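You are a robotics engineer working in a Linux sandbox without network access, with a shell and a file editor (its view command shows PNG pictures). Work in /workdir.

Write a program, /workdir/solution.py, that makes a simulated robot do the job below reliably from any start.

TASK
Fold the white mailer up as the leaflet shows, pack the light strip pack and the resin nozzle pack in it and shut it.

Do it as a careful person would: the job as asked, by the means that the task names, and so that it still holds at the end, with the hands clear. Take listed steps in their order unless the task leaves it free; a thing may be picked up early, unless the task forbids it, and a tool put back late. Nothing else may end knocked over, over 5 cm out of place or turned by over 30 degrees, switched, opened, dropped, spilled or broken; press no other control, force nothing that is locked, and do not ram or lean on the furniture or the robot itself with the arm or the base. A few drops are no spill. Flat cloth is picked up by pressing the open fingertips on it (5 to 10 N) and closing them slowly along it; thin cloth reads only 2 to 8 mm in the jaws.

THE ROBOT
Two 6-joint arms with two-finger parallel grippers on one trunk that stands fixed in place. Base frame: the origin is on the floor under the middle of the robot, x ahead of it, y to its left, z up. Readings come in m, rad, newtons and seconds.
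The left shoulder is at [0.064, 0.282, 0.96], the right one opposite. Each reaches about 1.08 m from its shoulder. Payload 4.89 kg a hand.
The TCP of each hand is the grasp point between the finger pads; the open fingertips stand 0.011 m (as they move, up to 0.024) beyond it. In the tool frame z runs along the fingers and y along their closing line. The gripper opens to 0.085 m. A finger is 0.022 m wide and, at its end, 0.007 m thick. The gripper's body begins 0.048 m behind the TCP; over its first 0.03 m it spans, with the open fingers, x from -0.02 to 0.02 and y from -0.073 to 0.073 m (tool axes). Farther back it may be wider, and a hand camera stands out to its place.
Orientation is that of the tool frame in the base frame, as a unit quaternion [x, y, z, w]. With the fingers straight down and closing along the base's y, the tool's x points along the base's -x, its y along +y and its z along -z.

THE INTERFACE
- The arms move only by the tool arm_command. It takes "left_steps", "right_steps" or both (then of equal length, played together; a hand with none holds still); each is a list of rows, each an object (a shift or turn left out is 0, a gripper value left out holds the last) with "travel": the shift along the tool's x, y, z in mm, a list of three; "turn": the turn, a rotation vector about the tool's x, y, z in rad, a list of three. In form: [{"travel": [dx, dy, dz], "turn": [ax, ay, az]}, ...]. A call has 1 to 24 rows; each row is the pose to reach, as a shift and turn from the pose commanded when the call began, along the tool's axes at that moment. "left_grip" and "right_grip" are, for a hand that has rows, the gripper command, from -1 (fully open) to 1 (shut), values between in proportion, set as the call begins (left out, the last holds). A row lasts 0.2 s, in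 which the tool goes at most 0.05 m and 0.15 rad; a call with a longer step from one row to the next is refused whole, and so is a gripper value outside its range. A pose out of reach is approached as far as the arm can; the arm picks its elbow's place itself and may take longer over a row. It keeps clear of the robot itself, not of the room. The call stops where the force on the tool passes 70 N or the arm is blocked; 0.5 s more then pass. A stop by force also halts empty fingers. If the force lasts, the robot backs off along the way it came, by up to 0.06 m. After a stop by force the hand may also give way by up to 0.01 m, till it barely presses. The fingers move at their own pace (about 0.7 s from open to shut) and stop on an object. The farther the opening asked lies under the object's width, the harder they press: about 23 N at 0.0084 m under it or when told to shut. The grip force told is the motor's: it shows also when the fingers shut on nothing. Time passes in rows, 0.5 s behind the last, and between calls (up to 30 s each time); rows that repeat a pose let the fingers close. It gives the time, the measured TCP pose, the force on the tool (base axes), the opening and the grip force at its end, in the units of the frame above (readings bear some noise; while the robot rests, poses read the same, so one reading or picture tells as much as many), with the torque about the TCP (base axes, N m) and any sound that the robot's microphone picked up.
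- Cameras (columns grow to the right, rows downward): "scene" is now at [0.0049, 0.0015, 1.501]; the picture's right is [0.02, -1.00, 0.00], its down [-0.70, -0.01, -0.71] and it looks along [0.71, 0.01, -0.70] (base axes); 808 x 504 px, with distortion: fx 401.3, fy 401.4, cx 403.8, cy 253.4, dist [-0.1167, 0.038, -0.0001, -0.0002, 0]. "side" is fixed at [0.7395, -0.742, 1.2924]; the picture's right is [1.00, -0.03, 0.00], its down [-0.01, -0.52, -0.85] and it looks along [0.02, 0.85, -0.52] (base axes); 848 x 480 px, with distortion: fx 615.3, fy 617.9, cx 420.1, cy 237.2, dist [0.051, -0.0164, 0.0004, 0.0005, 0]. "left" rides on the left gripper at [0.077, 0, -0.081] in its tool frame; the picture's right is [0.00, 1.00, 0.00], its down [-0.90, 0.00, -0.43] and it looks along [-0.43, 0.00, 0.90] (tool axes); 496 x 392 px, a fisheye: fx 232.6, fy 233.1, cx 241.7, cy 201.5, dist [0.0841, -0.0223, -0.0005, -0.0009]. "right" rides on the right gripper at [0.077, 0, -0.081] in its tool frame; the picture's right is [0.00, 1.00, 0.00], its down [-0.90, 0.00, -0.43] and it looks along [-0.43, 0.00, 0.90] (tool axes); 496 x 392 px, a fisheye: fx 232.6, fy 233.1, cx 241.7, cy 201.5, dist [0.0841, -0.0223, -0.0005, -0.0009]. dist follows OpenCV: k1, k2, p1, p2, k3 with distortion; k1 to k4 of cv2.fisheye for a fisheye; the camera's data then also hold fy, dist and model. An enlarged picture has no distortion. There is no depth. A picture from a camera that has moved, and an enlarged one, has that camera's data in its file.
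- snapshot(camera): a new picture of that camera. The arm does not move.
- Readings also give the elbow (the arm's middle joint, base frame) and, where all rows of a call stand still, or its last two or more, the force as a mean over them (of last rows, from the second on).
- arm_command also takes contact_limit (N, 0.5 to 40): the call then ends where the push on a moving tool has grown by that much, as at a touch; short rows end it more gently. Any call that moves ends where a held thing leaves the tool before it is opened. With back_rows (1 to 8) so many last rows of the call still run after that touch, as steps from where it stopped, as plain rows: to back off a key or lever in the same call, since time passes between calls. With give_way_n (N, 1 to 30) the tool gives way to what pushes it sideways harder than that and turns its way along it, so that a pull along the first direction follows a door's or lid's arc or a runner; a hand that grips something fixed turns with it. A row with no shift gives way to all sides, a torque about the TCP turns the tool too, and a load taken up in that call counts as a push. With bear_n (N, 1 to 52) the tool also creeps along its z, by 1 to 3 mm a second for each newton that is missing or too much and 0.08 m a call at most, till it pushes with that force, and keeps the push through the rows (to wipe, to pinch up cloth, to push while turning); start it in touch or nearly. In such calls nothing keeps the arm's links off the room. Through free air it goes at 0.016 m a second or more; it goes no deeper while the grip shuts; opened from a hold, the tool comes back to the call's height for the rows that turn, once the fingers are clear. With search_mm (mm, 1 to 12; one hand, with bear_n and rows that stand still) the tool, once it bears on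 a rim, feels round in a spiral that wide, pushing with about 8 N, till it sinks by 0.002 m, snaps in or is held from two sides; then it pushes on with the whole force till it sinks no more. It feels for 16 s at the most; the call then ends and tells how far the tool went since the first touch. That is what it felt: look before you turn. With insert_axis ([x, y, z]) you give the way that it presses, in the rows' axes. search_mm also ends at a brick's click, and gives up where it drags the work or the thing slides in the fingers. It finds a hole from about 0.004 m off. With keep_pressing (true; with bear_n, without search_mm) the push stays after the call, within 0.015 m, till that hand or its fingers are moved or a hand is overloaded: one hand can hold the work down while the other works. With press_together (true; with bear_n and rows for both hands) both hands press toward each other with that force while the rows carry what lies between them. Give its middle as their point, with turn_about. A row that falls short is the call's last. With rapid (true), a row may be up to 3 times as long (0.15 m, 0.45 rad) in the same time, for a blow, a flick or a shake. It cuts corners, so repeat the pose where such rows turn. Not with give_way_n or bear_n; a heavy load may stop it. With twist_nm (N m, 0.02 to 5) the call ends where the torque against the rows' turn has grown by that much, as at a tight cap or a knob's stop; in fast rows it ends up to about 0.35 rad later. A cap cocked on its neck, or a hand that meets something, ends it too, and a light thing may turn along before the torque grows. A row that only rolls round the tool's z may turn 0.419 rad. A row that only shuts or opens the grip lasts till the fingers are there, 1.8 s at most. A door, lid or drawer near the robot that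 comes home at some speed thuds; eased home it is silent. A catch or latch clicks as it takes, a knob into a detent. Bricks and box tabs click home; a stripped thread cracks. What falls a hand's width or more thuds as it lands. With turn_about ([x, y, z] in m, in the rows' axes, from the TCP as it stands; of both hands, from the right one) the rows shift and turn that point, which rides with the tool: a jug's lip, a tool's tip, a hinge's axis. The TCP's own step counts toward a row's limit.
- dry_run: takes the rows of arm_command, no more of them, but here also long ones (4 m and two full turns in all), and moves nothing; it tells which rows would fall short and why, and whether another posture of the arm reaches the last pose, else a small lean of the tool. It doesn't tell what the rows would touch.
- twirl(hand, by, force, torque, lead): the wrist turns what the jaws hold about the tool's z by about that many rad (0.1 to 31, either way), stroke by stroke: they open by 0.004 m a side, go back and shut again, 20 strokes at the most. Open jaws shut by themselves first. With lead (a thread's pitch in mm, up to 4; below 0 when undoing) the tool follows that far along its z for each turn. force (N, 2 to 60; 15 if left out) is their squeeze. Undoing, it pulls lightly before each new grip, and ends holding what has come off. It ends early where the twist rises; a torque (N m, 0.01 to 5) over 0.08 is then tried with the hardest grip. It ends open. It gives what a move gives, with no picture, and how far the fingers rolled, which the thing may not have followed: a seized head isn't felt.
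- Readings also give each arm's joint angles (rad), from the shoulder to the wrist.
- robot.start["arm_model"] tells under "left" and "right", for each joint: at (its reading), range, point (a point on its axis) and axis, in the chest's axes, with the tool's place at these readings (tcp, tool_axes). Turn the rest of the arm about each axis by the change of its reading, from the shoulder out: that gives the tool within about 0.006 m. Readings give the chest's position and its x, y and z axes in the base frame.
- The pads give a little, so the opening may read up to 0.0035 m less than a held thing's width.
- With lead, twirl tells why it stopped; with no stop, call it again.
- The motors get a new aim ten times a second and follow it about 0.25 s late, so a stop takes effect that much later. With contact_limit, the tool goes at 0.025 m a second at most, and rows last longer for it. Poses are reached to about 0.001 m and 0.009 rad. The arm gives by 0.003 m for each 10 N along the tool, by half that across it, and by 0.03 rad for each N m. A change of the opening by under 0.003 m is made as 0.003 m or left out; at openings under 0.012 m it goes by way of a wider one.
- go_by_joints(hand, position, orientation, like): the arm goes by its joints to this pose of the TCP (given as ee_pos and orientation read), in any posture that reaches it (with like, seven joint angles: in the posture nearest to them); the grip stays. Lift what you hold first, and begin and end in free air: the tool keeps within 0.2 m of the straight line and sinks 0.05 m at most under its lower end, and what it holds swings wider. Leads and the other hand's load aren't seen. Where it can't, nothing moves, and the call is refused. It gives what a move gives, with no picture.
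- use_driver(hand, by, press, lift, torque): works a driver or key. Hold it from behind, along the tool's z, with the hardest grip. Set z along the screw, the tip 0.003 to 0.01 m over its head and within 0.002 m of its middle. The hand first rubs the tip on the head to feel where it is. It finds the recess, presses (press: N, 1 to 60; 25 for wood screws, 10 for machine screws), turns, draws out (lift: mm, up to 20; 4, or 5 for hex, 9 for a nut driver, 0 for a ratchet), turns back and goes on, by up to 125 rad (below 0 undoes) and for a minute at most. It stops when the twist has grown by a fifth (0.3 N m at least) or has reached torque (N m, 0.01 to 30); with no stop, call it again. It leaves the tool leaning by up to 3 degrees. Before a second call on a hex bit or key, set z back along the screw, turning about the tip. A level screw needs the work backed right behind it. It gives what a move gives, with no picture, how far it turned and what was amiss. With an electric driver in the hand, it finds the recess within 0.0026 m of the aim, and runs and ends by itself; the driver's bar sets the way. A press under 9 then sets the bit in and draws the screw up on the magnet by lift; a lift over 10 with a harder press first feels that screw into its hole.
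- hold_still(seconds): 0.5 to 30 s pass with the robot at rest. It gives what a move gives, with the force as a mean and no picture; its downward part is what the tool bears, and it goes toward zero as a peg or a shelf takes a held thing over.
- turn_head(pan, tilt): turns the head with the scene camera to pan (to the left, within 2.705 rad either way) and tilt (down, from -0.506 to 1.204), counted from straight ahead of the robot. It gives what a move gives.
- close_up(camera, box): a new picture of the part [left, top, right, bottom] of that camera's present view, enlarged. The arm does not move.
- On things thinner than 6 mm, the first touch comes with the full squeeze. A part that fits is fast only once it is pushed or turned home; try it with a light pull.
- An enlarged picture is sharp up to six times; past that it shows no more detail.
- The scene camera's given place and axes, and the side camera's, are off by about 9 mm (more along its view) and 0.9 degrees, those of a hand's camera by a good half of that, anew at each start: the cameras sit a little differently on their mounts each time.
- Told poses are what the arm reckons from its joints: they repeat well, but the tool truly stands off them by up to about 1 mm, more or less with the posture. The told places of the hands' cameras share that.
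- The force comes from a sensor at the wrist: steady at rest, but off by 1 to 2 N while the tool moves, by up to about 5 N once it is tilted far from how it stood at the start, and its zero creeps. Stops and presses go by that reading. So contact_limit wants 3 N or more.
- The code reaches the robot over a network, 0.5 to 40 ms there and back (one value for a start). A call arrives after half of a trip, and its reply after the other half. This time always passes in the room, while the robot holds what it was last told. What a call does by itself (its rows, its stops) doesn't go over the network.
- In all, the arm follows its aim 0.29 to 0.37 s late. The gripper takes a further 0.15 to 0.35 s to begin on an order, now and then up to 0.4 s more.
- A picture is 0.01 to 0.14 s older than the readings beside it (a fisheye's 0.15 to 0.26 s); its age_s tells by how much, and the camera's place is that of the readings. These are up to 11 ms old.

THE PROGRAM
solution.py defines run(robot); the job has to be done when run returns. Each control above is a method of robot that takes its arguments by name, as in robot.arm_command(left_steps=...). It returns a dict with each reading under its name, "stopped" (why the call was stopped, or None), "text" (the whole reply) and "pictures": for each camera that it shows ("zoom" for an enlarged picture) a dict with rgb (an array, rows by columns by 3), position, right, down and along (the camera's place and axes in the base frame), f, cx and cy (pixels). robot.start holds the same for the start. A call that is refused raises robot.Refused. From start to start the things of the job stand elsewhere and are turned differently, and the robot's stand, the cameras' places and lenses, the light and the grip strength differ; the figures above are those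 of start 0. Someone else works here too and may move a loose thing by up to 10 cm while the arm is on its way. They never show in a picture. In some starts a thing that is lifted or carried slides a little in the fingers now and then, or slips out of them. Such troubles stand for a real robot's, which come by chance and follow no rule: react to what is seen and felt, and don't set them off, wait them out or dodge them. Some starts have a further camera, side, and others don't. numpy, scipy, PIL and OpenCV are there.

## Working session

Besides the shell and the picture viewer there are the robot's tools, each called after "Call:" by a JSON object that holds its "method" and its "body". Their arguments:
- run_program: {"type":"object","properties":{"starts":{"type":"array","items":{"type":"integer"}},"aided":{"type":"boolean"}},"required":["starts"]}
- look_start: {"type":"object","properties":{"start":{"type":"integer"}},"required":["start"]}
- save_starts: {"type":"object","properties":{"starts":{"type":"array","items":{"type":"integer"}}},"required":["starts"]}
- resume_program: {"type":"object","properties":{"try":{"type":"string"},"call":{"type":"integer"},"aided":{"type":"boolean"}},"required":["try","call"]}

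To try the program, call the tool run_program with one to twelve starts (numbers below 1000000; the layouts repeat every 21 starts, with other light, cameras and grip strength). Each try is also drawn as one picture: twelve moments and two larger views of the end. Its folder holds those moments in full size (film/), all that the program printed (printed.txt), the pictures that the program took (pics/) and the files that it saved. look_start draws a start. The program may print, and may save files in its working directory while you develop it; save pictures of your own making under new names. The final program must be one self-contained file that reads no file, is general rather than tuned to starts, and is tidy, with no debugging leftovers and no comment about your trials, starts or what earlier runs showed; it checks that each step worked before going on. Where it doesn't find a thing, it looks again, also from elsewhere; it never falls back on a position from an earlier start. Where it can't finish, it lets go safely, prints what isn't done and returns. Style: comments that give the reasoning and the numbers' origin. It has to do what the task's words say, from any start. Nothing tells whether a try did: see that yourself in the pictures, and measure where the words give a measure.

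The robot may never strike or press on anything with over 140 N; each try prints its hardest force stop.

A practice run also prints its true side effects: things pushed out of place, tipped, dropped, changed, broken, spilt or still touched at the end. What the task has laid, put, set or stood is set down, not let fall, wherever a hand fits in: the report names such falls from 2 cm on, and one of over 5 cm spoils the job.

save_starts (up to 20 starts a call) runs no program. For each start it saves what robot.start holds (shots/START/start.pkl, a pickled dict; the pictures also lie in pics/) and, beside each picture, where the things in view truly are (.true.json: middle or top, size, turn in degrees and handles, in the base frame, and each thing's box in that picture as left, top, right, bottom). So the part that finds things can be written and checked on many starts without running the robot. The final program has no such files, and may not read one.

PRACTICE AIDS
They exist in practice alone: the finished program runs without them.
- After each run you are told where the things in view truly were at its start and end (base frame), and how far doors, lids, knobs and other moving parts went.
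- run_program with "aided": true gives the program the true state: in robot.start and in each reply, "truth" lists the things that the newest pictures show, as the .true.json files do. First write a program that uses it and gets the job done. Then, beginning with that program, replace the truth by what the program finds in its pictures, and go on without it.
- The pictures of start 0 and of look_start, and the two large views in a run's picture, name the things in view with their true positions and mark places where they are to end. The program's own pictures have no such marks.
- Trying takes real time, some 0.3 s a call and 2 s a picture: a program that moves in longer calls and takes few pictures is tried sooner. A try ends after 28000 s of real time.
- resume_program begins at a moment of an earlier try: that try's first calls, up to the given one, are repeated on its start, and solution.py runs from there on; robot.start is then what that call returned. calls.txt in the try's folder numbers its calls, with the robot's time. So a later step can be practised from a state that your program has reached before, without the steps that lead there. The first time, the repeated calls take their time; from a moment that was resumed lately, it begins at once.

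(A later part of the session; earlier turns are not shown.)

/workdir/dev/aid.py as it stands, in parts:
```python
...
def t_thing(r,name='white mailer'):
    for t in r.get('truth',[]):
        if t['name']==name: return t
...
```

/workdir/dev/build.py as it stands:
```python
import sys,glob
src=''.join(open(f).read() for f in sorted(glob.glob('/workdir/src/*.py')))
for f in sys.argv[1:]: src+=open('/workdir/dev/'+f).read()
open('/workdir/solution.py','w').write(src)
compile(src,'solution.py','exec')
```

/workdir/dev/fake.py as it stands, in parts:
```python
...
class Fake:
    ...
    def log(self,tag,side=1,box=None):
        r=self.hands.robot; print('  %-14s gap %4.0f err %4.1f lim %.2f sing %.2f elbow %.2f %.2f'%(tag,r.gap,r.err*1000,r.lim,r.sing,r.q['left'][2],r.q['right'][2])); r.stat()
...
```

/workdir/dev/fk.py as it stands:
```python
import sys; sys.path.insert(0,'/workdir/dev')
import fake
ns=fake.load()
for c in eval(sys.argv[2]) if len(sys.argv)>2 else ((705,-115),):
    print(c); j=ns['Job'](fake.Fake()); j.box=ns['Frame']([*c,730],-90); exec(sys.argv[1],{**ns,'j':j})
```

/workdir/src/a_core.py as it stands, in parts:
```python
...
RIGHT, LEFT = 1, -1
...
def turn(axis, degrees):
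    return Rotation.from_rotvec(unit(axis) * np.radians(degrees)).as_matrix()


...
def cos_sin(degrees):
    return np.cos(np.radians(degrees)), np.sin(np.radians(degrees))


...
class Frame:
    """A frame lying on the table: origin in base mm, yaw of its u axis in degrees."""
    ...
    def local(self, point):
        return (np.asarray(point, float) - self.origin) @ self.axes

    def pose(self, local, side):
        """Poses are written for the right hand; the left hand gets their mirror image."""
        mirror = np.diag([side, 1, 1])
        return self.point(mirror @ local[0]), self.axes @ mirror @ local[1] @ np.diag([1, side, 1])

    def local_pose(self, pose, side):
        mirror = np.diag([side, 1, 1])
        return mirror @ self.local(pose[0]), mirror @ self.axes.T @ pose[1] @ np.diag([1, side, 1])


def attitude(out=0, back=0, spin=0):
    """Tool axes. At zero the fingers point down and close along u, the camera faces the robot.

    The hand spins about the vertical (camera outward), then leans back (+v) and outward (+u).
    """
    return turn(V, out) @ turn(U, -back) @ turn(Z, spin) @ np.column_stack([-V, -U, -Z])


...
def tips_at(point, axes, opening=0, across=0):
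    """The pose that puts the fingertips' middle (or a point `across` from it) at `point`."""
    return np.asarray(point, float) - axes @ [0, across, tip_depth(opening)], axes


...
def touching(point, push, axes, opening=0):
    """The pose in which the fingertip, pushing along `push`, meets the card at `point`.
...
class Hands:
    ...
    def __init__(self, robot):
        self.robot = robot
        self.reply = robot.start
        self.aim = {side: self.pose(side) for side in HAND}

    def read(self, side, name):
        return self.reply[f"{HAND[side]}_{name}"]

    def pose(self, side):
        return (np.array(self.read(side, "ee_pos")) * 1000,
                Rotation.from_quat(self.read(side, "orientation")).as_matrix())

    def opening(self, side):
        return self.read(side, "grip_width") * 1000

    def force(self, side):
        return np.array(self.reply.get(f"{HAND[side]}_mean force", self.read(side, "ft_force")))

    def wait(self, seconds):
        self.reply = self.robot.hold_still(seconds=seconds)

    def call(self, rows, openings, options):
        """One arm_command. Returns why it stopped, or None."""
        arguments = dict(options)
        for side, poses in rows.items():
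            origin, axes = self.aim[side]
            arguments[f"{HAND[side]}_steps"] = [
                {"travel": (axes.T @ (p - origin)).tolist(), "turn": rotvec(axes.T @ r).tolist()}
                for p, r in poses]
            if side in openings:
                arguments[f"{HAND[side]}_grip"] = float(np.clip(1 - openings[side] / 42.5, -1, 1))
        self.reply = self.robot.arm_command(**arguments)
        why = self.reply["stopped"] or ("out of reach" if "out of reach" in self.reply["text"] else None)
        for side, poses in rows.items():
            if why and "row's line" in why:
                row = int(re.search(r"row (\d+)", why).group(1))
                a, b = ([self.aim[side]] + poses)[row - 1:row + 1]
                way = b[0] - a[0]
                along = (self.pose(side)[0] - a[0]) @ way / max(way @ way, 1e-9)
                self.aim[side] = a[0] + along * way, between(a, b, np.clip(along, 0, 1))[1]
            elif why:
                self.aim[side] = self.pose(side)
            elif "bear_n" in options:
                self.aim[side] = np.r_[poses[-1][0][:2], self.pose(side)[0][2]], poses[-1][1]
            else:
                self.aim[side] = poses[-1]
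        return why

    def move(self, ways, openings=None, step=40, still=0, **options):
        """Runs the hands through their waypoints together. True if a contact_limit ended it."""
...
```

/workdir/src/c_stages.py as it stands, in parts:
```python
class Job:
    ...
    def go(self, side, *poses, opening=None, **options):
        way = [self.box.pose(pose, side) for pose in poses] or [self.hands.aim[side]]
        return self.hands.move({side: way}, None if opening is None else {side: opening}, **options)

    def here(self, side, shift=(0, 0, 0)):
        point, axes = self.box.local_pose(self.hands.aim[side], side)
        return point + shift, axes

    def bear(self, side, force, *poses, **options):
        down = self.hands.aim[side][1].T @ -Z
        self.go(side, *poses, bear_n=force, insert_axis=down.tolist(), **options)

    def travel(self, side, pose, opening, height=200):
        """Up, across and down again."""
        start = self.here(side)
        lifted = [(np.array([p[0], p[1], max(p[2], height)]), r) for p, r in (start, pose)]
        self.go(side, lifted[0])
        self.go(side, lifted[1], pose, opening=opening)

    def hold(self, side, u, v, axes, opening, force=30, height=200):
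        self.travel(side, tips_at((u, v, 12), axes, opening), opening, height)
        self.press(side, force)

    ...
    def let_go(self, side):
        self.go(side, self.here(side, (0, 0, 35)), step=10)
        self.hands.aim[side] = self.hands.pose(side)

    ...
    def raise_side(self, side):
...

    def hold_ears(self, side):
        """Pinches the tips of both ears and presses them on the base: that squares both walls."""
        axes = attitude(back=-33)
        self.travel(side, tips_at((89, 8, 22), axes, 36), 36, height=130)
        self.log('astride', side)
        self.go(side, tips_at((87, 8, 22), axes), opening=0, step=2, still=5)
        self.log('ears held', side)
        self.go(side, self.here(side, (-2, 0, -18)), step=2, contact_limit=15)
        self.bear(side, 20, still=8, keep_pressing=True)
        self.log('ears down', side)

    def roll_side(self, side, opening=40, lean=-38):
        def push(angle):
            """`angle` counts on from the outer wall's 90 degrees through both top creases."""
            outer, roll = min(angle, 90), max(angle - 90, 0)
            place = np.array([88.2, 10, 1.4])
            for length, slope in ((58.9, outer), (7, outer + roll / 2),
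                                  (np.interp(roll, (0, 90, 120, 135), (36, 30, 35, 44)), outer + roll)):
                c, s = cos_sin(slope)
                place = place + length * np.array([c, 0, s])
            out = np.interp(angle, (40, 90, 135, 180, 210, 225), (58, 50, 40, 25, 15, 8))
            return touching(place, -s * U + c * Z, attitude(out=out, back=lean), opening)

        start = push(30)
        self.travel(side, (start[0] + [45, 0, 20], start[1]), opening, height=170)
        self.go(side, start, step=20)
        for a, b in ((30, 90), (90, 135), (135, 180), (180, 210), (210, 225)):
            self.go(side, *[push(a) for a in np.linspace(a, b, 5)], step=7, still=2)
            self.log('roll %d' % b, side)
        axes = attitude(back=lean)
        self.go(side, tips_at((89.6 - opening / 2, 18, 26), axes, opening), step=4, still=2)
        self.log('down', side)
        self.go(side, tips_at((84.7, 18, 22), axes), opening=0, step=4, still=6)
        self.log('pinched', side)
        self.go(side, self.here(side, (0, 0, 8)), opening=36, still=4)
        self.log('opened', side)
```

View /workdir/pics/a.png

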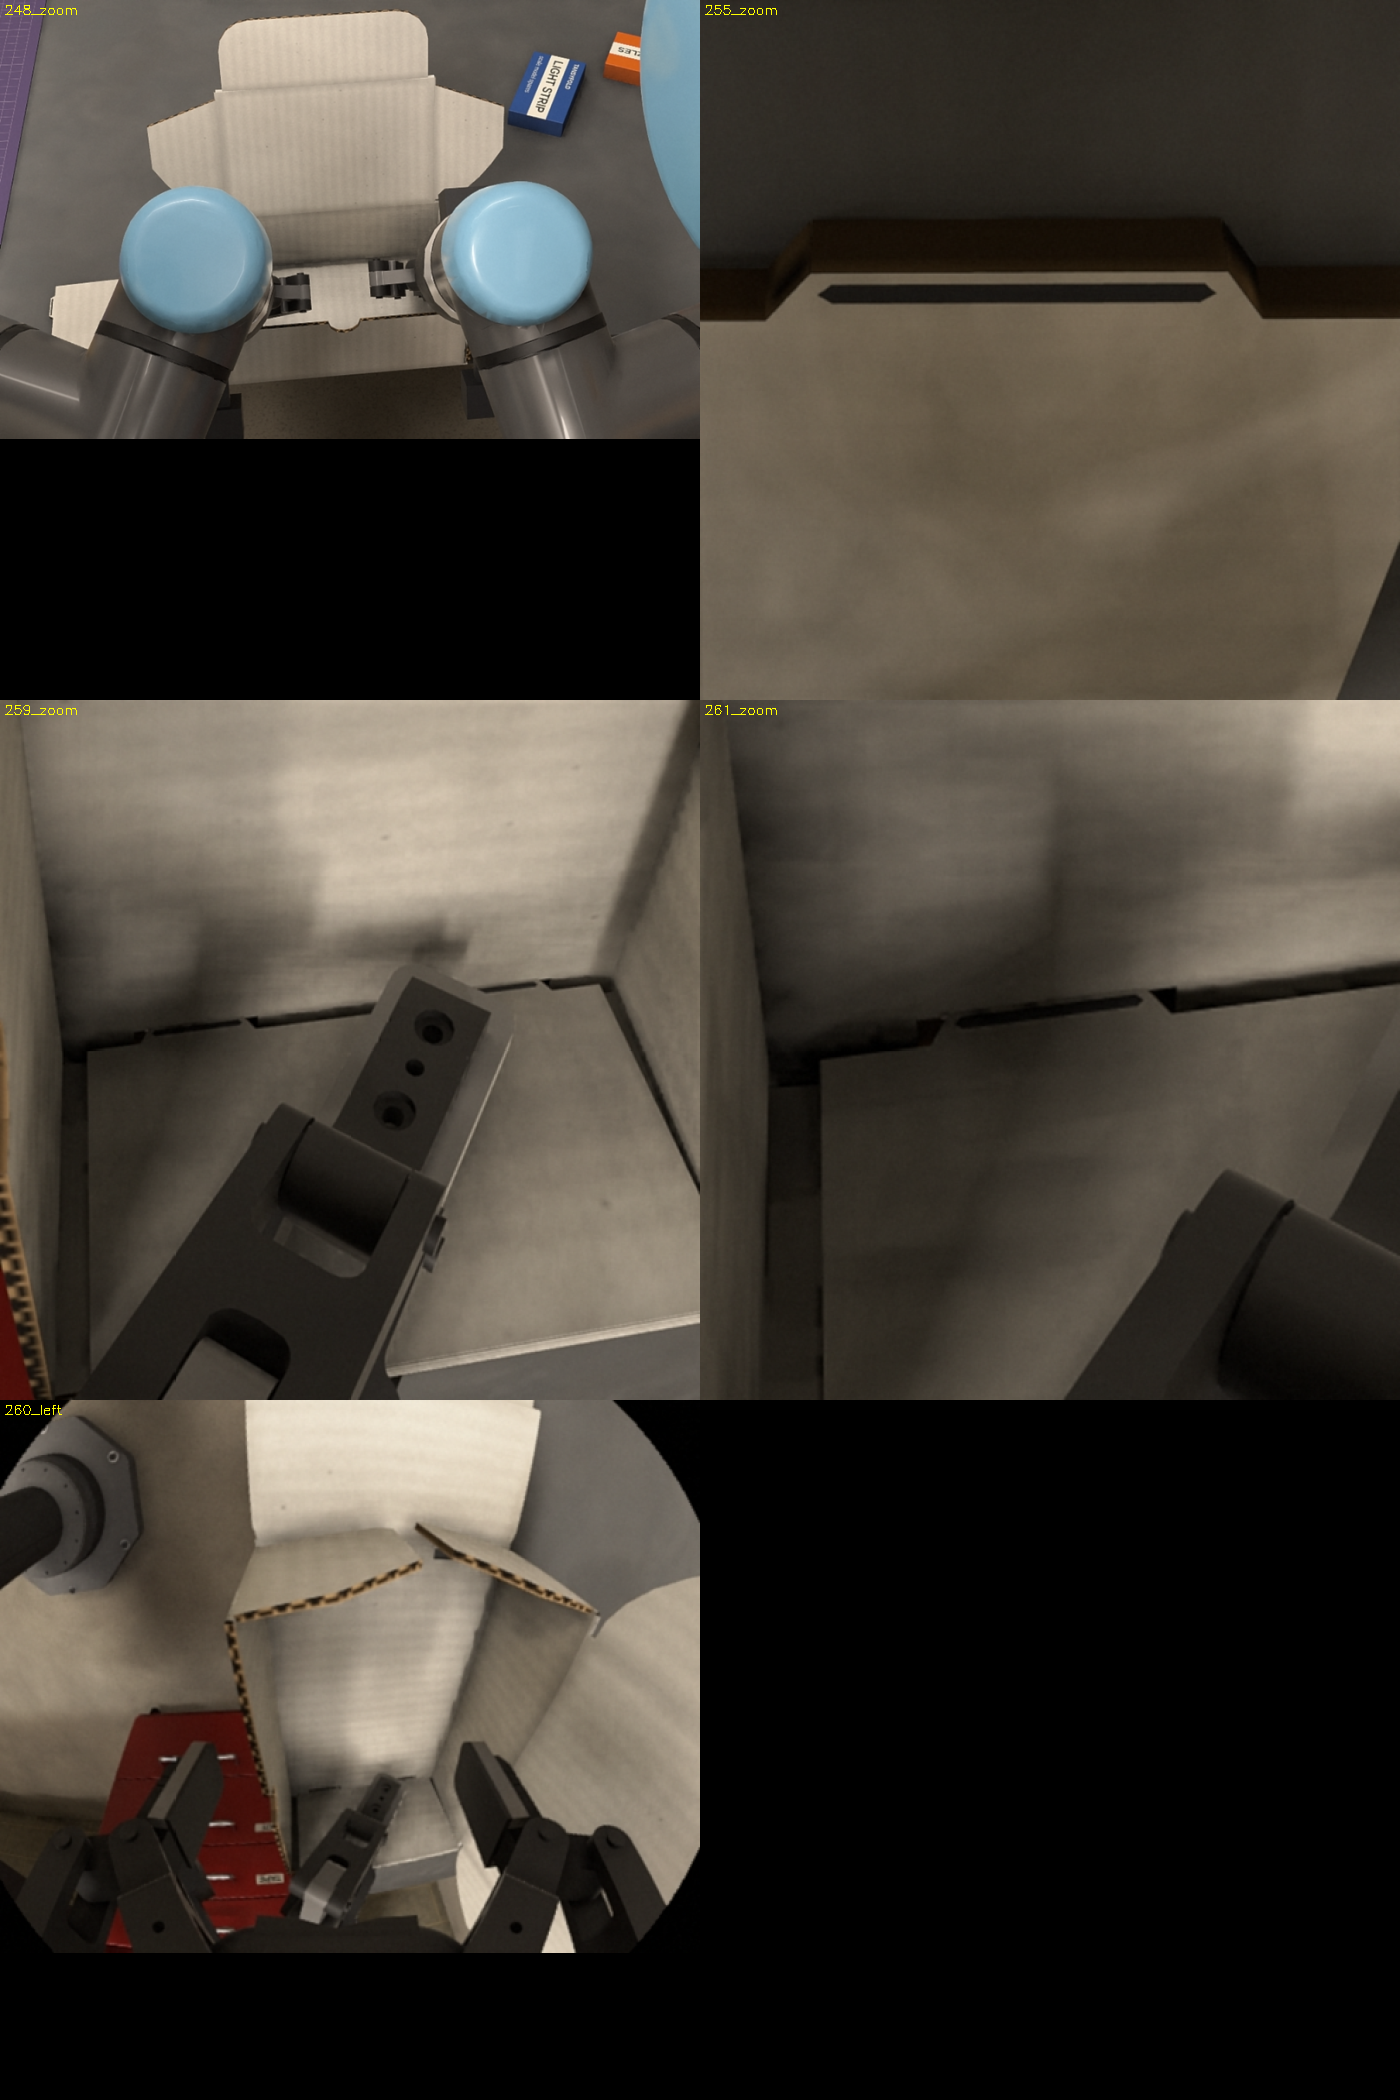

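```bash
cd /workdir; cat > dev/m6.py <<'E'

def run(robot):
    j=Job(robot); j.look(); side=RIGHT; axes=attitude(back=-38)
    j.go(side, j.here(side,(-1.5,0,-4)), still=3); j.log('start')
    for w in (11.5,10.5,9.5):
        j.go(side, opening=w, still=10)
        j.log('w %.1f'%w, side); print(j.hands.opening(side), j.hands.read(side,'grip_force'), j.A['Rtop'], j.A['Rin'], j.A['Rout'])
        if j.A['Rtop']>80: break
    j.go(side, opening=36, still=4)
    j.log('opened', side)
    j.hands.aim[side]=j.hands.pose(side)
    j.go(side, j.here(side, (0, 0, 25)), still=4)
    j.log('up', side)
E
python3 dev/build.py aid.py m6.py
```

```text
(no output)
```

Call:
{"method": "resume_program", "body": {"try": "028_start18", "call": 200, "aided": true}}

```text
start 18: the program ran to its end; ended at 362 s after 14 calls; force stops 0; side effects: mailer is still touched; mailer left front ear is still touched; mailer left back ear is still touched; mailer left side is still touched; picture: runs/031_start18/film.png
truly, at the start (base frame, m): white mailer middle [0.736, -0.046, 0.731], turned -88.0 degrees; light strip pack middle [0.85, -0.219, 0.738], turned 156.0 degrees; white mailer inside top [0.74, -0.046, 0.733], turned -88.0 degrees; resin nozzle pack middle [0.882, -0.322, 0.738], turned 66.0 degrees; white mailer left front ear middle [0.649, 0.059, 0.731], turned to -0.0 degrees (shut 90.0, open 0.0); white mailer left wall top middle [0.73, 0.105, 0.731], turned to 0.0 degrees (shut 90.0, open 0.0); white mailer left inner wall middle [0.728, 0.137, 0.731], turned to 0.0 degrees (shut 90.0, open 0.0); white mailer left outer wall middle [0.731, 0.072, 0.731], turned to -0.0 degrees (shut 90.0, open 0.0); white mailer front wall middle [0.652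, -0.049, 0.731], turned to 0.0 degrees (shut 90.0, open 0.0); white mailer right inner wall middle [0.743, -0.229, 0.731], turned to 0.0 degrees (shut 90.0, open 0.0); white mailer right wall top middle [0.742, -0.197, 0.731], turned to 0.0 degrees (shut 90.0, open 0.0); white mailer left back ear middle [0.813, 0.066, 0.731], turned to 0.0 degrees (shut 90.0, open 0.0); white mailer right front ear middle [0.658, -0.158, 0.731], turned to -0.0 degrees (shut 90.0, open 0.0); white mailer right outer wall middle [0.74, -0.164, 0.731], turned to -0.0 degrees (shut 90.0, open 0.0); white mailer back wall middle [0.819, -0.043, 0.731], turned to -0.0 degrees (shut 90.0, open 0.0); white mailer right back ear middle [0.822, -0.151, 0.731], turned to 0.0 degrees (shut 90.0, open 0.0)
truly, at the end (base frame, m): white mailer middle [0.62, -0.027, 0.732], turned -88.0 degrees; light strip pack middle [0.85, -0.219, 0.738], turned 156.0 degrees; white mailer inside top [0.624, -0.026, 0.733], turned -88.0 degrees; resin nozzle pack middle [0.882, -0.322, 0.738], turned 66.0 degrees; white mailer right inner wall middle [0.623, -0.108, 0.762], turned to 93.1 degrees (shut 90.0, open 0.0); white mailer right wall top middle [0.623, -0.111, 0.791], turned to 86.2 degrees (shut 90.0, open 0.0); white mailer right outer wall middle [0.623, -0.115, 0.761], turned to 90.1 degrees (shut 90.0, open 0.0); white mailer left front ear middle [0.587, 0.057, 0.759], turned to 91.4 degrees (shut 90.0, open 0.0); white mailer right front ear middle [0.593, -0.113, 0.759], turned to 89.7 degrees (shut 90.0, open 0.0); white mailer left back ear middle [0.646, 0.059, 0.759], turned to 91.5 degrees (shut 90.0, open 0.0); white mailer left outer wall middle [0.616, 0.091, 0.732], turned to 0.1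 degrees (shut 90.0, open 0.0); white mailer left wall top middle [0.614, 0.124, 0.732], turned to -0.2 degrees (shut 90.0, open 0.0); white mailer right lid wing middle [0.686, -0.123, 0.842], turned to 7.3 degrees (shut 90.0, open 0.0); white mailer front wall middle [0.566, -0.029, 0.761], turned to 90.8 degrees (shut 90.0, open 0.0); white mailer back wall middle [0.673, -0.025, 0.761], turned to 91.3 degrees (shut 90.0, open 0.0); white mailer left inner wall middle [0.613, 0.156, 0.732], turned to 0.2 degrees (shut 90.0, open 0.0)
truly, parts that move: white mailer left front ear turns from 90 (shut) to 0 (open) degrees: -0 at the start, -0 to 92.1 on the way, 91.4 at the end; white mailer left wall top turns from 90 (shut) to 0 (open) degrees: 0 at the start, -0.2 to 0 on the way, -0.2 at the end; white mailer left inner wall turns from 90 (shut) to 0 (open) degrees: 0 at the start, 0 to 0.2 on the way, 0.2 at the end; white mailer left outer wall turns from 90 (shut) to 0 (open) degrees: -0 at the start, -0 to 0.6 on the way, 0.1 at the end; white mailer front wall turns from 90 (shut) to 0 (open) degrees: 0 at the start, 0 to 90.8 on the way, 90.8 at the end; white mailer right inner wall turns from 90 (shut) to 0 (open) degrees: 0 at the start, 0 to 110.7 on the way, 93.1 at the end; white mailer right wall top turns from 90 (shut) to 0 (open) degrees: 0 at the start, 0 to 87.3 on the way, 86.2 at the end; white mailer left back ear turns from 90 (shut) to 0 (open) degrees: 0 at the start, 0 to 92.1 on the way, 91.5 at the end
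start: t=349 [86 18 13] F [10 -3 24] w9 box [0 0 1] 0 t0 Rin=110 Rout=90 Lfe=91 Rtop=70 Rfe=90 Lbe=92 front=91 back=91 Rwing=7
w 11.5: t=352 [85 17 12] F [10 -3 24] w11 box [0 0 2] 0 t0 Rin=107 Rtop=72
11.2 0.0 71.7 107.3 89.8
w 10.5: t=355 [85 18 12] F [ 9 -2 23] w11 box [0 0 1] 0 t0 
11.2 0.0 72.0 107.0 89.7
    ['heard: click, click']
w 9.5: t=358 [85 17 11] F [ 7 -1 23] w10 box [0 0 1] 0 t0 Rin=97 Rtop=83
10.4 5.6 82.9 97.0 89.6
opened: t=360 [84 17 11] F [ 4 -2 20] w36 box [0 0 2] 0 t0 Rin=93 Rtop=87
up: t=362 [83 16 27] F [ 0 -1 -2] w36 box [1 0 1] 0 t0 Rtop=86
```

```bash
cd /workdir
python3 - <<'E'
s=open('src/c_stages.py').read()
a=s.index("    def hold_ears(self")
new='''    def hold_ears(self, side):
        """Pinches the tips of both ears and presses them on the base: that squares both walls."""
        axes = attitude(back=-33)
        self.travel(side, tips_at((89, 8, 22), axes, 36), 36, height=130)
        self.go(side, tips_at((86, 8, 22), axes), opening=0, step=2, still=5)
        self.log('ears held', side)
        self.go(side, self.here(side, (0, 0, -18)), step=2, contact_limit=15)
        self.bear(side, 32, still=12, keep_pressing=True)
        self.log('ears down', side)

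    def unclamp(self, side, opening=36):
        self.go(side, opening=opening, still=4)
        self.hands.aim[side] = self.hands.pose(side)
        point = self.here(side)[0]
        self.go(side, self.here(side, (0, 0, 25)), (np.r_[point[:2], 130], attitude(back=-15)), step=15)

    def lid_back(self, side):
        def push(angle):
            c, s = cos_sin(angle)
            return touching(np.array([50, 54 + 85 * c, 60.6 + 85 * s]), s * V - c * Z, attitude(out=25, back=-25))

        self.travel(side, push(108), 0, height=150)
        self.go(side, *map(push, np.linspace(108, 52, 6)), step=10, still=10)
        self.log('lid back', side)
        self.go(side, push(85), push(108))
        self.log('lid rests', side)

    def roll_side(self, side, opening=40, lean=-38):
        def push(angle):
            """`angle` counts on from the outer wall's 90 degrees through both top creases."""
            outer, roll = min(angle, 90), max(angle - 90, 0)
            place = np.array([88.2, 10, 1.4])
            for length, slope in ((58.9, outer), (7, outer + roll / 2),
                                  (np.interp(roll, (0, 90, 120, 135), (36, 30, 35, 44)), outer + roll)):
                c, s = cos_sin(slope)
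                place = place + length * np.array([c, 0, s])
            out = np.interp(angle, (40, 90, 135, 180, 210, 225), (58, 50, 40, 25, 15, 8))
            return touching(place, -s * U + c * Z, attitude(out=out, back=lean), opening)

        start = push(30)
        self.travel(side, (start[0] + [45, 0, 20], start[1]), opening, height=170)
        self.go(side, start, step=20)
        for a, b in ((30, 90), (90, 135), (135, 180), (180, 225)):
            self.go(side, *[push(a) for a in np.linspace(a, b, 5)], step=7, still=2)
            self.log('roll %d' % b, side)
        axes = attitude(back=lean)
        self.go(side, tips_at((89.6 - opening / 2, 18, 26), axes, opening), step=4, still=2)
        self.go(side, tips_at((84.7, 18, 22), axes, 13), opening=13, step=4, still=4)
        self.log('loose', side)
        self.go(side, self.here(side, (0, 0, -16)), step=2, contact_limit=10)
        self.bear(side, 20, still=8)
        self.log('bear', side)
        for width in (9.5, 13, 9, 13, 10, 13, 8.5):
            self.go(side, opening=width, still=10)
            self.log('w %.1f' % width, side)
            if "click" in self.hands.reply["text"]:
                break

    def carry(self, side, goal):
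        self.go(side, opening=36, still=4)
        self.hands.aim[side] = self.hands.pose(side)
        self.go(side, self.here(side, (0, -4, 5)), opening=0, still=4)
        pose = self.here(side)
        self.box = goal
        self.go(side, pose, step=12, still=2)
        self.unclamp(side)

    # ---- steps 6 and 7

    def on_lid(self, pose, angle):
        """A pose written for the upright lid, carried along as the lid closes by `angle`."""
        hinge, swing = np.array([0, 54, 60.6]), turn(U, angle)
        return hinge + swing @ (pose[0] - hinge), swing @ pose[1]

    def hold_tuck(self, side, lid, u=-20):
        axes = attitude(spin=90)
        grip = tips_at((u, 54, 183), axes)
        self.travel(side, self.on_lid(tips_at((u, 54, 225), axes), lid), 70, height=280)
        self.go(side, self.on_lid(grip, lid), step=15)
        self.go(side, opening=0, still=5)
        self.log('tuck held', side)
        self.go(side, *[self.on_lid(grip, a) for a in np.linspace(lid, 0, 4)], step=8)
        self.bear(side, 12, still=6, keep_pressing=True)
        self.log('lid upright', side)

    def drop_tuck(self, side):
        self.go(side, opening=50, still=4)
        self.hands.aim[side] = self.hands.pose(side)
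        self.go(side, self.here(side, (0, 0, 60)), self.here(side, (120, 0, 70)))

    def wing(self, side, top=152):
        def push(angle):
            c, s = cos_sin(angle)
            axes = turn(Z, np.interp(angle, (0, 90, 150), (15, -15, -45))) @ attitude(out=65)
            return touching(np.array([77.1 + 36 * c, 54 - 36 * s, 118]), -s * U - c * V, axes)

        start = push(-40)
        self.travel(side, (start[0] + [60, 10, 20], start[1]), 0, height=170)
        self.go(side, start, step=20)
        self.go(side, *map(push, np.linspace(-40, 90, 10)), step=6)
        self.log('wing 90', side)
        self.go(side, *map(push, np.linspace(90, top, 6)), step=5, still=3)
        self.hands.wait(10)
        self.log('wing over', side)
        self.go(side, *map(push, np.linspace(top, 70, 8)), step=8)
        self.go(side, self.here(side, (70, -10, 20)))
        self.log('wing rests', side)
'''
open('src/c_stages.py','w').write(s[:a]+new)
E
cat > dev/m6.py <<'E'

def run(robot):
    j=Job(robot); j.look()
    j.lid_back(RIGHT)
    j.unclamp(LEFT); j.go(LEFT,j.here(LEFT,(100,0,20)))
    side=LEFT
    j.hold(-side,45,-8,attitude(out=10,spin=90),20,force=20,height=150); j.look()
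    j.raise_side(side); j.look()
    j.roll_side(side)
    j.let_go(RIGHT); j.go(RIGHT,j.here(RIGHT,(0,0,60)),j.here(RIGHT,(130,0,120)))
    j.carry(side,Frame([710,-30,730],-90)); j.look(); j.log('carried')
E
python3 dev/build.py aid.py m6.py; tail -3 runs/031_start18/calls.txt;  python3 dev/fk.py "j.hold_ears(-1); j.lid_back(1); j.unclamp(-1); j.go(-1,j.here(-1,(100,0,20))); j.hold(1,45,-8,attitude(out=10,spin=90),20,force=20,height=150); j.log('held'); j.raise_side(-1); j.roll_side(-1)" "((610,-30),)" | cut -c1-60 | head -14; python3 dev/fk.py "j.hold_tuck(-1,-12); j.wing(1); j.drop_tuck(-1); j.hold_tuck(1,0); j.wing(-1)" "((710,-30),(780,-115))"
```

```text
212 360.3 s close_up
213 362.0 s arm_command
214 362.1 s close_up
(610, -30)
  ears held      gap  298 err  0.0 lim 0.87 sing 0.97 elbow 
  ears down      gap  337 err  0.0 lim 0.88 sing 0.97 elbow 
  lid back       gap   85 err  0.1 lim 0.78 sing 0.96 elbow 
  lid rests      gap   85 err  0.0 lim 0.78 sing 0.96 elbow 
  held           gap   49 err  0.0 lim 0.78 sing 0.94 elbow 
  side 50        gap  156 err  0.0 lim 0.37 sing 0.93 elbow 
  side up        gap   97 err  0.1 lim 0.53 sing 0.95 elbow 
  side rests     gap   97 err  0.0 lim 0.33 sing 0.91 elbow 
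  roll 90        gap  101 err  0.1 lim 0.30 sing 0.61 elbow 
  roll 135       gap   74 err  0.1 lim 0.67 sing 0.85 elbow 
  roll 180       gap   52 err  0.0 lim 0.71 sing 0.93 elbow 
  roll 225       gap   29 err  0.0 lim 0.77 sing 0.98 elbow 
  loose          gap   16 err  0.0 lim 0.88 sing 0.95 elbow 
(710, -30)
  tuck held      gap  218 err 46.0 lim 0.04 sing 1.00 elbow 0.07 1.66
  lid upright    gap  196 err 19.7 lim 0.04 sing 1.00 elbow 0.70 1.66
  wing 90        gap   81 err  0.1 lim 0.89 sing 0.42 elbow 0.70 1.79
  wing over      gap   56 err  0.0 lim 0.96 sing 0.45 elbow 0.70 1.90
  wing rests     gap   56 err  0.1 lim 0.96 sing 0.42 elbow 0.70 1.75
  tuck held      gap  -16 err  0.0 lim 0.51 sing 0.43 elbow 0.91 0.89
  lid upright    gap  -16 err  0.0 lim 0.86 sing 1.00 elbow 0.91 0.89
  wing 90        gap  -16 err  0.0 lim 0.71 sing 0.42 elbow 1.73 0.89
  wing over      gap   56 err  0.0 lim 0.99 sing 0.48 elbow 1.82 0.89
  wing rests     gap   56 err  0.0 lim 0.99 sing 0.42 elbow 1.75 0.89
(780, -115)
  tuck held      gap  185 err 116.4 lim 0.15 sing 0.99 elbow 0.19 1.66
  lid upright    gap  162 err 94.7 lim 0.15 sing 0.99 elbow 0.19 1.66
  wing 90        gap   86 err  0.1 lim 0.21 sing 0.42 elbow 0.19 1.59
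  wing over      gap   48 err  0.0 lim 1.06 sing 0.42 elbow 0.19 1.77
  wing rests     gap   48 err  0.1 lim 1.06 sing 0.42 elbow 0.19 1.46
  tuck held      gap  -11 err 54.6 lim 0.07 sing 0.45 elbow 0.10 0.75
  lid upright    gap  -11 err  0.0 lim 0.71 sing 1.00 elbow 0.10 0.75
  wing 90        gap  -11 err 27.3 lim -0.03 sing 0.42 elbow 1.38 0.75
  wing over      gap   56 err  0.0 lim 0.93 sing 0.54 elbow 1.47 0.75
  wing rests     gap   56 err  0.0 lim 0.93 sing 0.44 elbow 1.46 0.75
```

```bash
cd /workdir; sed -i 's/Frame(\[710,-30,730\],-90)/Frame([690,0,730],-90)/' dev/m6.py; sed -i 's/np.linspace(108, 52, 6)/np.linspace(108, 60, 6)/' src/c_stages.py; python3 dev/build.py aid.py m6.py
```

```text
(no output)
```

Call:
{"method": "resume_program", "body": {"try": "031_start18", "call": 214, "aided": true}}

```text
start 18: the program ran to its end; ended at 473 s after 69 calls; force stops 0; side effects: none; picture: runs/032_start18/film.png
truly, at the start (base frame, m): white mailer middle [0.736, -0.046, 0.731], turned -88.0 degrees; light strip pack middle [0.85, -0.219, 0.738], turned 156.0 degrees; white mailer inside top [0.74, -0.046, 0.733], turned -88.0 degrees; resin nozzle pack middle [0.882, -0.322, 0.738], turned 66.0 degrees; white mailer left front ear middle [0.649, 0.059, 0.731], turned to -0.0 degrees (shut 90.0, open 0.0); white mailer left wall top middle [0.73, 0.105, 0.731], turned to 0.0 degrees (shut 90.0, open 0.0); white mailer left inner wall middle [0.728, 0.137, 0.731], turned to 0.0 degrees (shut 90.0, open 0.0); white mailer left outer wall middle [0.731, 0.072, 0.731], turned to -0.0 degrees (shut 90.0, open 0.0); white mailer front wall middle [0.652, -0.049, 0.731], turned to 0.0 degrees (shut 90.0, open 0.0); white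 mailer right inner wall middle [0.743, -0.229, 0.731], turned to 0.0 degrees (shut 90.0, open 0.0); white mailer right wall top middle [0.742, -0.197, 0.731], turned to 0.0 degrees (shut 90.0, open 0.0); white mailer left back ear middle [0.813, 0.066, 0.731], turned to 0.0 degrees (shut 90.0, open 0.0); white mailer right front ear middle [0.658, -0.158, 0.731], turned to -0.0 degrees (shut 90.0, open 0.0); white mailer right outer wall middle [0.74, -0.164, 0.731], turned to -0.0 degrees (shut 90.0, open 0.0); white mailer back wall middle [0.819, -0.043, 0.731], turned to -0.0 degrees (shut 90.0, open 0.0); white mailer right back ear middle [0.822, -0.151, 0.731], turned to 0.0 degrees (shut 90.0, open 0.0)
truly, at the end (base frame, m): white mailer middle [0.689, -0.001, 0.731], turned -90.0 degrees; light strip pack middle [0.85, -0.219, 0.738], turned 156.0 degrees; white mailer inside top [0.693, -0.001, 0.733], turned -90.0 degrees; resin nozzle pack middle [0.882, -0.322, 0.738], turned 66.0 degrees; white mailer left wall top middle [0.689, 0.084, 0.791], turned to 78.1 degrees (shut 90.0, open 0.0); white mailer left lid wing middle [0.76, 0.098, 0.841], turned to 0.1 degrees (shut 90.0, open 0.0); white mailer left inner wall middle [0.689, 0.08, 0.763], turned to 101.0 degrees (shut 90.0, open 0.0); white mailer left outer wall middle [0.689, 0.087, 0.761], turned to 89.6 degrees (shut 90.0, open 0.0); white mailer left back ear middle [0.72, 0.084, 0.76], turned to 89.5 degrees (shut 90.0, open 0.0); white mailer left front ear middle [0.658, 0.084, 0.76], turned to 89.5 degrees (shut 90.0, open 0.0); white mailer lid middle [0.76, -0.001, 0.841], turned to -14.8 degrees (shut 90.0, open 0.0); white mailer tuck flap middle [0.782, -0.001, 0.916], turned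 to -0.0 degrees (shut 90.0, open 0.0); white mailer back wall middle [0.744, -0.001, 0.761], turned to 88.3 degrees (shut 90.0, open 0.0); white mailer front wall middle [0.635, -0.001, 0.761], turned to 88.8 degrees (shut 90.0, open 0.0); white mailer right wall top middle [0.689, -0.086, 0.791], turned to 86.1 degrees (shut 90.0, open 0.0); white mailer right lid wing middle [0.758, -0.099, 0.842], turned to 7.3 degrees (shut 90.0, open 0.0)
truly, parts that move: white mailer left front ear turns from 90 (shut) to 0 (open) degrees: -0 at the start, -0 to 91.5 on the way, 89.5 at the end; white mailer left wall top turns from 90 (shut) to 0 (open) degrees: 0 at the start, -0.2 to 99.5 on the way, 78.1 at the end; white mailer left inner wall turns from 90 (shut) to 0 (open) degrees: 0 at the start, 0 to 109.4 on the way, 101 at the end; white mailer left outer wall turns from 90 (shut) to 0 (open) degrees: -0 at the start, -0 to 90.4 on the way, 89.6 at the end; white mailer front wall turns from 90 (shut) to 0 (open) degrees: 0 at the start, 0 to 90.8 on the way, 88.8 at the end; white mailer right inner wall turns from 90 (shut) to 0 (open) degrees: 0 at the start, 0 to 110.7 on the way, 93.2 at the end; white mailer right wall top turns from 90 (shut) to 0 (open) degrees: 0 at the start, 0 to 87.3 on the way, 86.1 at the end; white mailer left back ear turns from 90 (shut) to 0 (open) degrees: 0 at the start, 0 to 91.6 on the way, 89.5 at the end
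lid back: t=370 [ 46  85 132] F [ 1 -4  0] w0 box [0 0 1] 0 t0 Lfe=91 Lbe=91 Rwing=7 lid=-31 front=91 back=91 Rtop=86
lid rests: t=371 [ 50  17 135] F [ 1 -2 -1] w0 box [0 0 2] 0 t0 lid=-15
side 50: t=400 [154 -26  50] F [1 0 0] w0 box [0 3 1] -2 t0 Rin=93 Rout=90 Rfe=90 Lin=6 Rbe=90 Ltop=7 front=89 back=88 Lout=46 Lfe=85 Lbe=84
side up: t=407 [ 94 -17  83] F [3 0 0] w0 box [0 5 1] -3 t0 Ltop=8 Lfe=90 Lout=90 Lbe=90
side rests: t=411 [207 -83  32] F [0 0 1] w0 box [0 5 1] -3 t0 Lin=1 Lfe=85 Ltop=1
roll 90: t=420 [112  18  80] F [1 0 1] w40 box [0 0 1] 0 t0 Ltop=2 Lout=88
roll 135: t=423 [86 18 76] F [3 1 2] w40 box [0 0 1] 0 t0 Ltop=34 Lin=12 Lout=90 Lfe=90
roll 180: t=425 [75 18 59] F [1 0 3] w40 box [0 0 1] 0 t0 Ltop=80 Lin=11
roll 225: t=428 [70 18 33] F [0 0 4] w41 box [0 0 1] 0 t0 Ltop=99 Lin=34
loose: t=432 [81 17 21] F [-7 -1 10] w18 box [0 0 1] 0 t0 Lin=92 Lout=89 Ltop=77
bear: t=436 [82 17 15] F [-6 -1 14] w16 box [0 0 1] 0 t0 Lin=99 Ltop=73
w 9.5: t=439 [84 17 14] F [-3  0 16] w12 box [0 0 1] 0 t0 Lin=107 Ltop=70
w 13.0: t=442 [84 17 14] F [-1  0  1] w14 box [0 0 1] 0 t0 Lin=108
w 9.0: t=446 [85 17 14] F [ 0 -2  2] w10 box [0 0 1] 0 t0 Lin=109 Lout=90
w 13.0: t=449 [84 17 14] F [-1  0  1] w13 box [0 0 1] 0 t0 
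w 10.0: t=452 [85 17 14] F [ 0 -2  2] w10 box [0 0 1] 0 t0 
w 13.0: t=455 [83 17 14] F [-1  0  1] w14 box [0 0 1] 0 t0 
w 8.5: t=459 [85 18 14] F [ 1  0 -2] w10 box [0 0 1] 0 t0 Lin=104 Ltop=76
carried: t=473 [201 -77 150] F [ 0 -2  1] w20 box [0 0 1] 0 t0 Ltop=78 Lin=101
```

```bash
cd /workdir; python3 - <<'E'
s=open('src/c_stages.py').read()
a=s.index("        axes = attitude(back=lean)\n"); b=s.index("    def carry(")
new='''        self.latch(side, opening, lean)

    def latch(self, side, opening=40, lean=-38):
        axes = attitude(back=lean)
        self.go(side, tips_at((89.6 - opening / 2, 18, 20), axes, opening), step=4, still=2)
        self.log('down', side)
        self.go(side, tips_at((79, 18, 19), axes, 22), opening=22, step=3, still=2)
        self.log('22', side)
        self.go(side, tips_at((84.7, 18, 25), axes, 12), opening=12, step=3, still=4)
        self.log('loose', side)
        self.go(side, self.here(side, (0, 0, -18)), step=2, contact_limit=6)
        self.log('touch', side)
        for width in (9.3, 8.5, 10, 9):
            self.go(side, opening=width, still=6)
            heard = "click" in self.hands.reply["text"]
            self.log('w %.1f g%.1f' % (width, self.hands.read(side, 'grip_force')), side)
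            self.bear(side, 25, still=10)
            heard |= "click" in self.hands.reply["text"]
            self.log('bear', side)
            if heard:
                break
            self.bear(side, 5, opening=13, still=8)

'''
open('src/c_stages.py','w').write(s[:a]+new+s[b:])
E
cat > dev/m6.py <<'E'

def run(robot):
    j=Job(robot); j.look()
    side=LEFT
    j.latch(side)
    j.let_go(RIGHT); j.go(RIGHT,j.here(RIGHT,(0,0,60)),j.here(RIGHT,(130,0,120)))
    j.carry(side,Frame([690,0,730],-90)); j.look(); j.log('carried')
E
python3 dev/build.py aid.py m6.py; grep -n " 42[789]\.\| 43[0-2]\." runs/032_start18/calls.txt
```

```text
252:252 427.5 s arm_command
253:253 427.6 s close_up
254:254 429.3 s arm_command
255:255 431.6 s arm_command
256:256 431.6 s close_up
```

Call:
{"method": "resume_program", "body": {"try": "032_start18", "call": 253, "aided": true}}

```text
start 18: the program ran to its end; ended at 480 s after 39 calls; force stops 0; side effects: none; picture: runs/033_start18/film.png
truly, at the start (base frame, m): white mailer middle [0.736, -0.046, 0.731], turned -88.0 degrees; light strip pack middle [0.85, -0.219, 0.738], turned 156.0 degrees; white mailer inside top [0.74, -0.046, 0.733], turned -88.0 degrees; resin nozzle pack middle [0.882, -0.322, 0.738], turned 66.0 degrees; white mailer left front ear middle [0.649, 0.059, 0.731], turned to -0.0 degrees (shut 90.0, open 0.0); white mailer left wall top middle [0.73, 0.105, 0.731], turned to 0.0 degrees (shut 90.0, open 0.0); white mailer left inner wall middle [0.728, 0.137, 0.731], turned to 0.0 degrees (shut 90.0, open 0.0); white mailer left outer wall middle [0.731, 0.072, 0.731], turned to -0.0 degrees (shut 90.0, open 0.0); white mailer front wall middle [0.652, -0.049,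 0.731], turned to 0.0 degrees (shut 90.0, open 0.0); white mailer right inner wall middle [0.743, -0.229, 0.731], turned to 0.0 degrees (shut 90.0, open 0.0); white mailer right wall top middle [0.742, -0.197, 0.731], turned to 0.0 degrees (shut 90.0, open 0.0); white mailer left back ear middle [0.813, 0.066, 0.731], turned to 0.0 degrees (shut 90.0, open 0.0); white mailer right front ear middle [0.658, -0.158, 0.731], turned to -0.0 degrees (shut 90.0, open 0.0); white mailer right outer wall middle [0.74, -0.164, 0.731], turned to -0.0 degrees (shut 90.0, open 0.0); white mailer back wall middle [0.819, -0.043, 0.731], turned to -0.0 degrees (shut 90.0, open 0.0); white mailer right back ear middle [0.822, -0.151, 0.731], turned to 0.0 degrees (shut 90.0, open 0.0)
truly, at the end (base frame, m): white mailer middle [0.689, -0.002, 0.731], turned -90.0 degrees; light strip pack middle [0.85, -0.219, 0.738], turned 156.0 degrees; white mailer inside top [0.693, -0.002, 0.733], turned -90.0 degrees; resin nozzle pack middle [0.882, -0.322, 0.738], turned 66.0 degrees; white mailer left wall top middle [0.689, 0.084, 0.791], turned to 89.2 degrees (shut 90.0, open 0.0); white mailer left lid wing middle [0.758, 0.097, 0.842], turned to 0.1 degrees (shut 90.0, open 0.0); white mailer left inner wall middle [0.689, 0.08, 0.762], turned to 90.1 degrees (shut 90.0, open 0.0); white mailer left outer wall middle [0.689, 0.087, 0.761], turned to 89.5 degrees (shut 90.0, open 0.0); white mailer left back ear middle [0.719, 0.084, 0.76], turned to 89.5 degrees (shut 90.0, open 0.0); white mailer left front ear middle [0.658, 0.084, 0.76], turned to 89.5 degrees (shut 90.0, open 0.0); white mailer lid middle [0.757, -0.002, 0.841], turned to -14.7 degrees (shut 90.0, open 0.0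); white mailer tuck flap middle [0.778, -0.002, 0.916], turned to -0.0 degrees (shut 90.0, open 0.0); white mailer back wall middle [0.743, -0.002, 0.761], turned to 89.4 degrees (shut 90.0, open 0.0); white mailer front wall middle [0.634, -0.001, 0.761], turned to 89.2 degrees (shut 90.0, open 0.0); white mailer right wall top middle [0.688, -0.087, 0.791], turned to 86.1 degrees (shut 90.0, open 0.0); white mailer right lid wing middle [0.754, -0.1, 0.842], turned to 7.3 degrees (shut 90.0, open 0.0)
truly, parts that move: white mailer left front ear turns from 90 (shut) to 0 (open) degrees: -0 at the start, -0 to 91.4 on the way, 89.5 at the end; white mailer left wall top turns from 90 (shut) to 0 (open) degrees: 0 at the start, -0.2 to 99.5 on the way, 89.2 at the end; white mailer left inner wall turns from 90 (shut) to 0 (open) degrees: 0 at the start, 0 to 109.5 on the way, 90.1 at the end; white mailer left outer wall turns from 90 (shut) to 0 (open) degrees: -0 at the start, -0 to 90.4 on the way, 89.5 at the end; white mailer front wall turns from 90 (shut) to 0 (open) degrees: 0 at the start, 0 to 90.8 on the way, 89.2 at the end; white mailer right inner wall turns from 90 (shut) to 0 (open) degrees: 0 at the start, 0 to 93.2 on the way, 93.2 at the end; white mailer right wall top turns from 90 (shut) to 0 (open) degrees: 0 at the start, 0 to 86.2 on the way, 86.1 at the end; white mailer left back ear turns from 90 (shut) to 0 (open) degrees: 0 at the start, 0 to 91.5 on the way, 89.5 at the end
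down: t=430 [70 17 22] F [ 4 -1 10] w41 box [0 0 1] 0 t0 Lin=45 Lout=90 Ltop=100 Lbe=90 Rin=93 Lfe=90 Rout=90 Rfe=90 Rtop=86 Rbe=90 front=89 back=88
22: t=432 [76 18 20] F [-7  1  7] w24 box [2 0 1] 0 t0 Lin=67 Lout=89 Ltop=95
loose: t=434 [83 18 22] F [-6 -1 -2] w13 box [ 1 -1  1] 0 t0 Lin=106 Ltop=70
touch: t=435 [83 18 22] F [-5  1  0] w13 box [ 1 -1  1] 0 t0 
w 9.3 g4.0: t=437 [84 18 22] F [-4  0  0] w10 box [ 1 -1  1] 0 t0 Lin=109 Lout=90
bear: t=440 [84 18 13] F [-1 -4 18] w10 box [ 1 -1  1] 0 t0 
    ['heard: click, click']
w 8.5 g4.0: t=445 [84 17 11] F [-2 -2  5] w10 box [ 1 -1  1] 0 t0 Lin=89 Ltop=92
bear: t=448 [84 17 11] F [ 0 -4 22] w10 box [ 1 -1  1] 0 t0 
w 10.0 g0.1: t=453 [84 18 11] F [-2 -2  5] w10 box [ 1 -1  1] 0 t0 back=89
bear: t=456 [84 17 10] F [-2 -3 22] w10 box [1 0 1] 0 t0 
w 9.0 g2.9: t=461 [84 18 11] F [-2 -1  4] w10 box [1 0 1] 0 t0 
bear: t=464 [84 18 11] F [-1 -1 23] w10 box [1 0 1] 0 t0 
carried: t=480 [200 -77 150] F [ 0 -1  1] w20 box [0 0 1] 0 t0 Ltop=89 Lin=90 lid=-15 Rwing=7
```

```bash
cd /workdir; python3 - <<'E'
s=open('src/c_stages.py').read()
a=s.index("    # ---- steps 6 and 7")
new='''    # ---- the packs

    def pick(self, pack):
        """`pack` is a frame whose v axis runs along the pack."""
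        axes = attitude(back=-15)
        over, grip = (pack.pose(tips_at((0, 3, z), axes, 48), RIGHT) for z in (70, 9))
        self.travel(RIGHT, self.box.local_pose(over, RIGHT), 72, height=120)
        self.hands.move({RIGHT: [grip]}, step=15)
        for width in (46,):
            self.go(RIGHT, opening=width, still=6)
            self.log('grip %.1f %.1f' % (self.hands.opening(RIGHT), self.hands.read(RIGHT, 'grip_force')))
        self.go(RIGHT, self.here(RIGHT, (0, 0, 25)), step=8, still=3)
        self.log('lifted %s' % self.hands.force(RIGHT))

    def place(self, u):
        axes = attitude(back=-15)
        self.go(RIGHT, tips_at((165, 0, 34), axes, 48), step=25)
        self.go(RIGHT, tips_at((165, 0, 84), axes, 48), tips_at((u, 3, 84), axes, 48), step=20)
        self.go(RIGHT, tips_at((u, 7, 18), axes, 48), step=12)
        self.go(RIGHT, self.here(RIGHT, (0, 0, -10)), step=2, contact_limit=4)
        self.log('set down')
        self.go(RIGHT, opening=53, still=4)
        self.go(RIGHT, self.here(RIGHT, (0, 0, 70)), step=12)
        self.log('placed')

    def nudge(self):
        axes = attitude(back=-15)
        self.go(RIGHT, tips_at((-24, 7, 80), axes), opening=0, still=2)
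        self.go(RIGHT, tips_at((-24, 7, 9), axes), step=15)
        self.go(RIGHT, tips_at((11, 7, 9), axes), step=5, still=2)
        self.go(RIGHT, tips_at((6, 7, 12), axes), tips_at((6, 7, 90), axes), step=15)
        self.log('nudged')

'''
s=s[:a]+new+s[a:]
s=s.replace("""        self.travel(side, self.on_lid(tips_at((u, 54, 225), axes), lid), 70, height=280)
        self.go(side, self.on_lid(grip, lid), step=15)
""","""        astride = self.on_lid(grip, lid)[0], axes
        self.travel(side, (astride[0] + [0, 8, 45], axes), 70, height=astride[0][2] + 45)
        self.go(side, astride, step=15)
""").replace("""        self.go(side, *[self.on_lid(grip, a) for a in np.linspace(lid, 0, 4)], step=8)
""","""        self.go(side, *[(self.on_lid(grip, a)[0], axes) for a in np.linspace(lid, 0, 4)], step=8)
""").replace("self.here(side, (120, 0, 70)))","self.here(side, (200, -60, 70)))")
open('src/c_stages.py','w').write(s)
s=open('src/a_core.py').read()
s=s.replace("""        why = self.reply["stopped"] or""","""        self.clicks += len(re.findall("click", "".join(re.findall("heard:.*", self.reply["text"]))))
        why = self.reply["stopped"] or""").replace("""        self.aim = {side""","""        self.clicks = 0
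        self.aim = {side""")
open('src/a_core.py','w').write(s)
E
cat >> dev/aid.py <<'E'
def t_pack(j,name):
    r=j.hands.robot.snapshot(camera='scene'); t=t_thing(r,name)
    yaw=(t['yaw']-90+90+90)%180-90-90   # v axis along the pack, pointing away from the robot
    return Frame([t['centre'][0]*1000,t['centre'][1]*1000,730],yaw)
def t_packs(j):
    r=j.hands.robot.snapshot(camera='scene')
    print([(t['name'][:5],j.box.local(np.array(t['centre'])*1000).round(1).tolist(),t['yaw'],t['tilt']) for t in r['truth'] if t['name'].endswith('pack')])
E
cat > dev/m6.py <<'E'

def run(robot):
    j=Job(robot); j.look()
    j.go(LEFT,j.here(LEFT,(150,0,0)))
    j.pick(t_pack(j,'light strip pack')); j.place(19); j.look(); j.nudge(); 
    j.pick(t_pack(j,'resin nozzle pack')); t_packs(j); j.look(); j.place(-20); j.go(RIGHT,j.here(RIGHT,(220,0,50))); t_packs(j); j.look()
    j.hold_tuck(LEFT,j.A['lid']); j.look(); j.wing(RIGHT); j.drop_tuck(LEFT); j.look()
    j.hold_tuck(RIGHT,j.A.get('lid',-8)); j.look(); j.wing(LEFT)
E
python3 dev/build.py aid.py m6.py; tail -1 runs/033_start18/calls.txt
```

```text
292 480.4 s close_up
```

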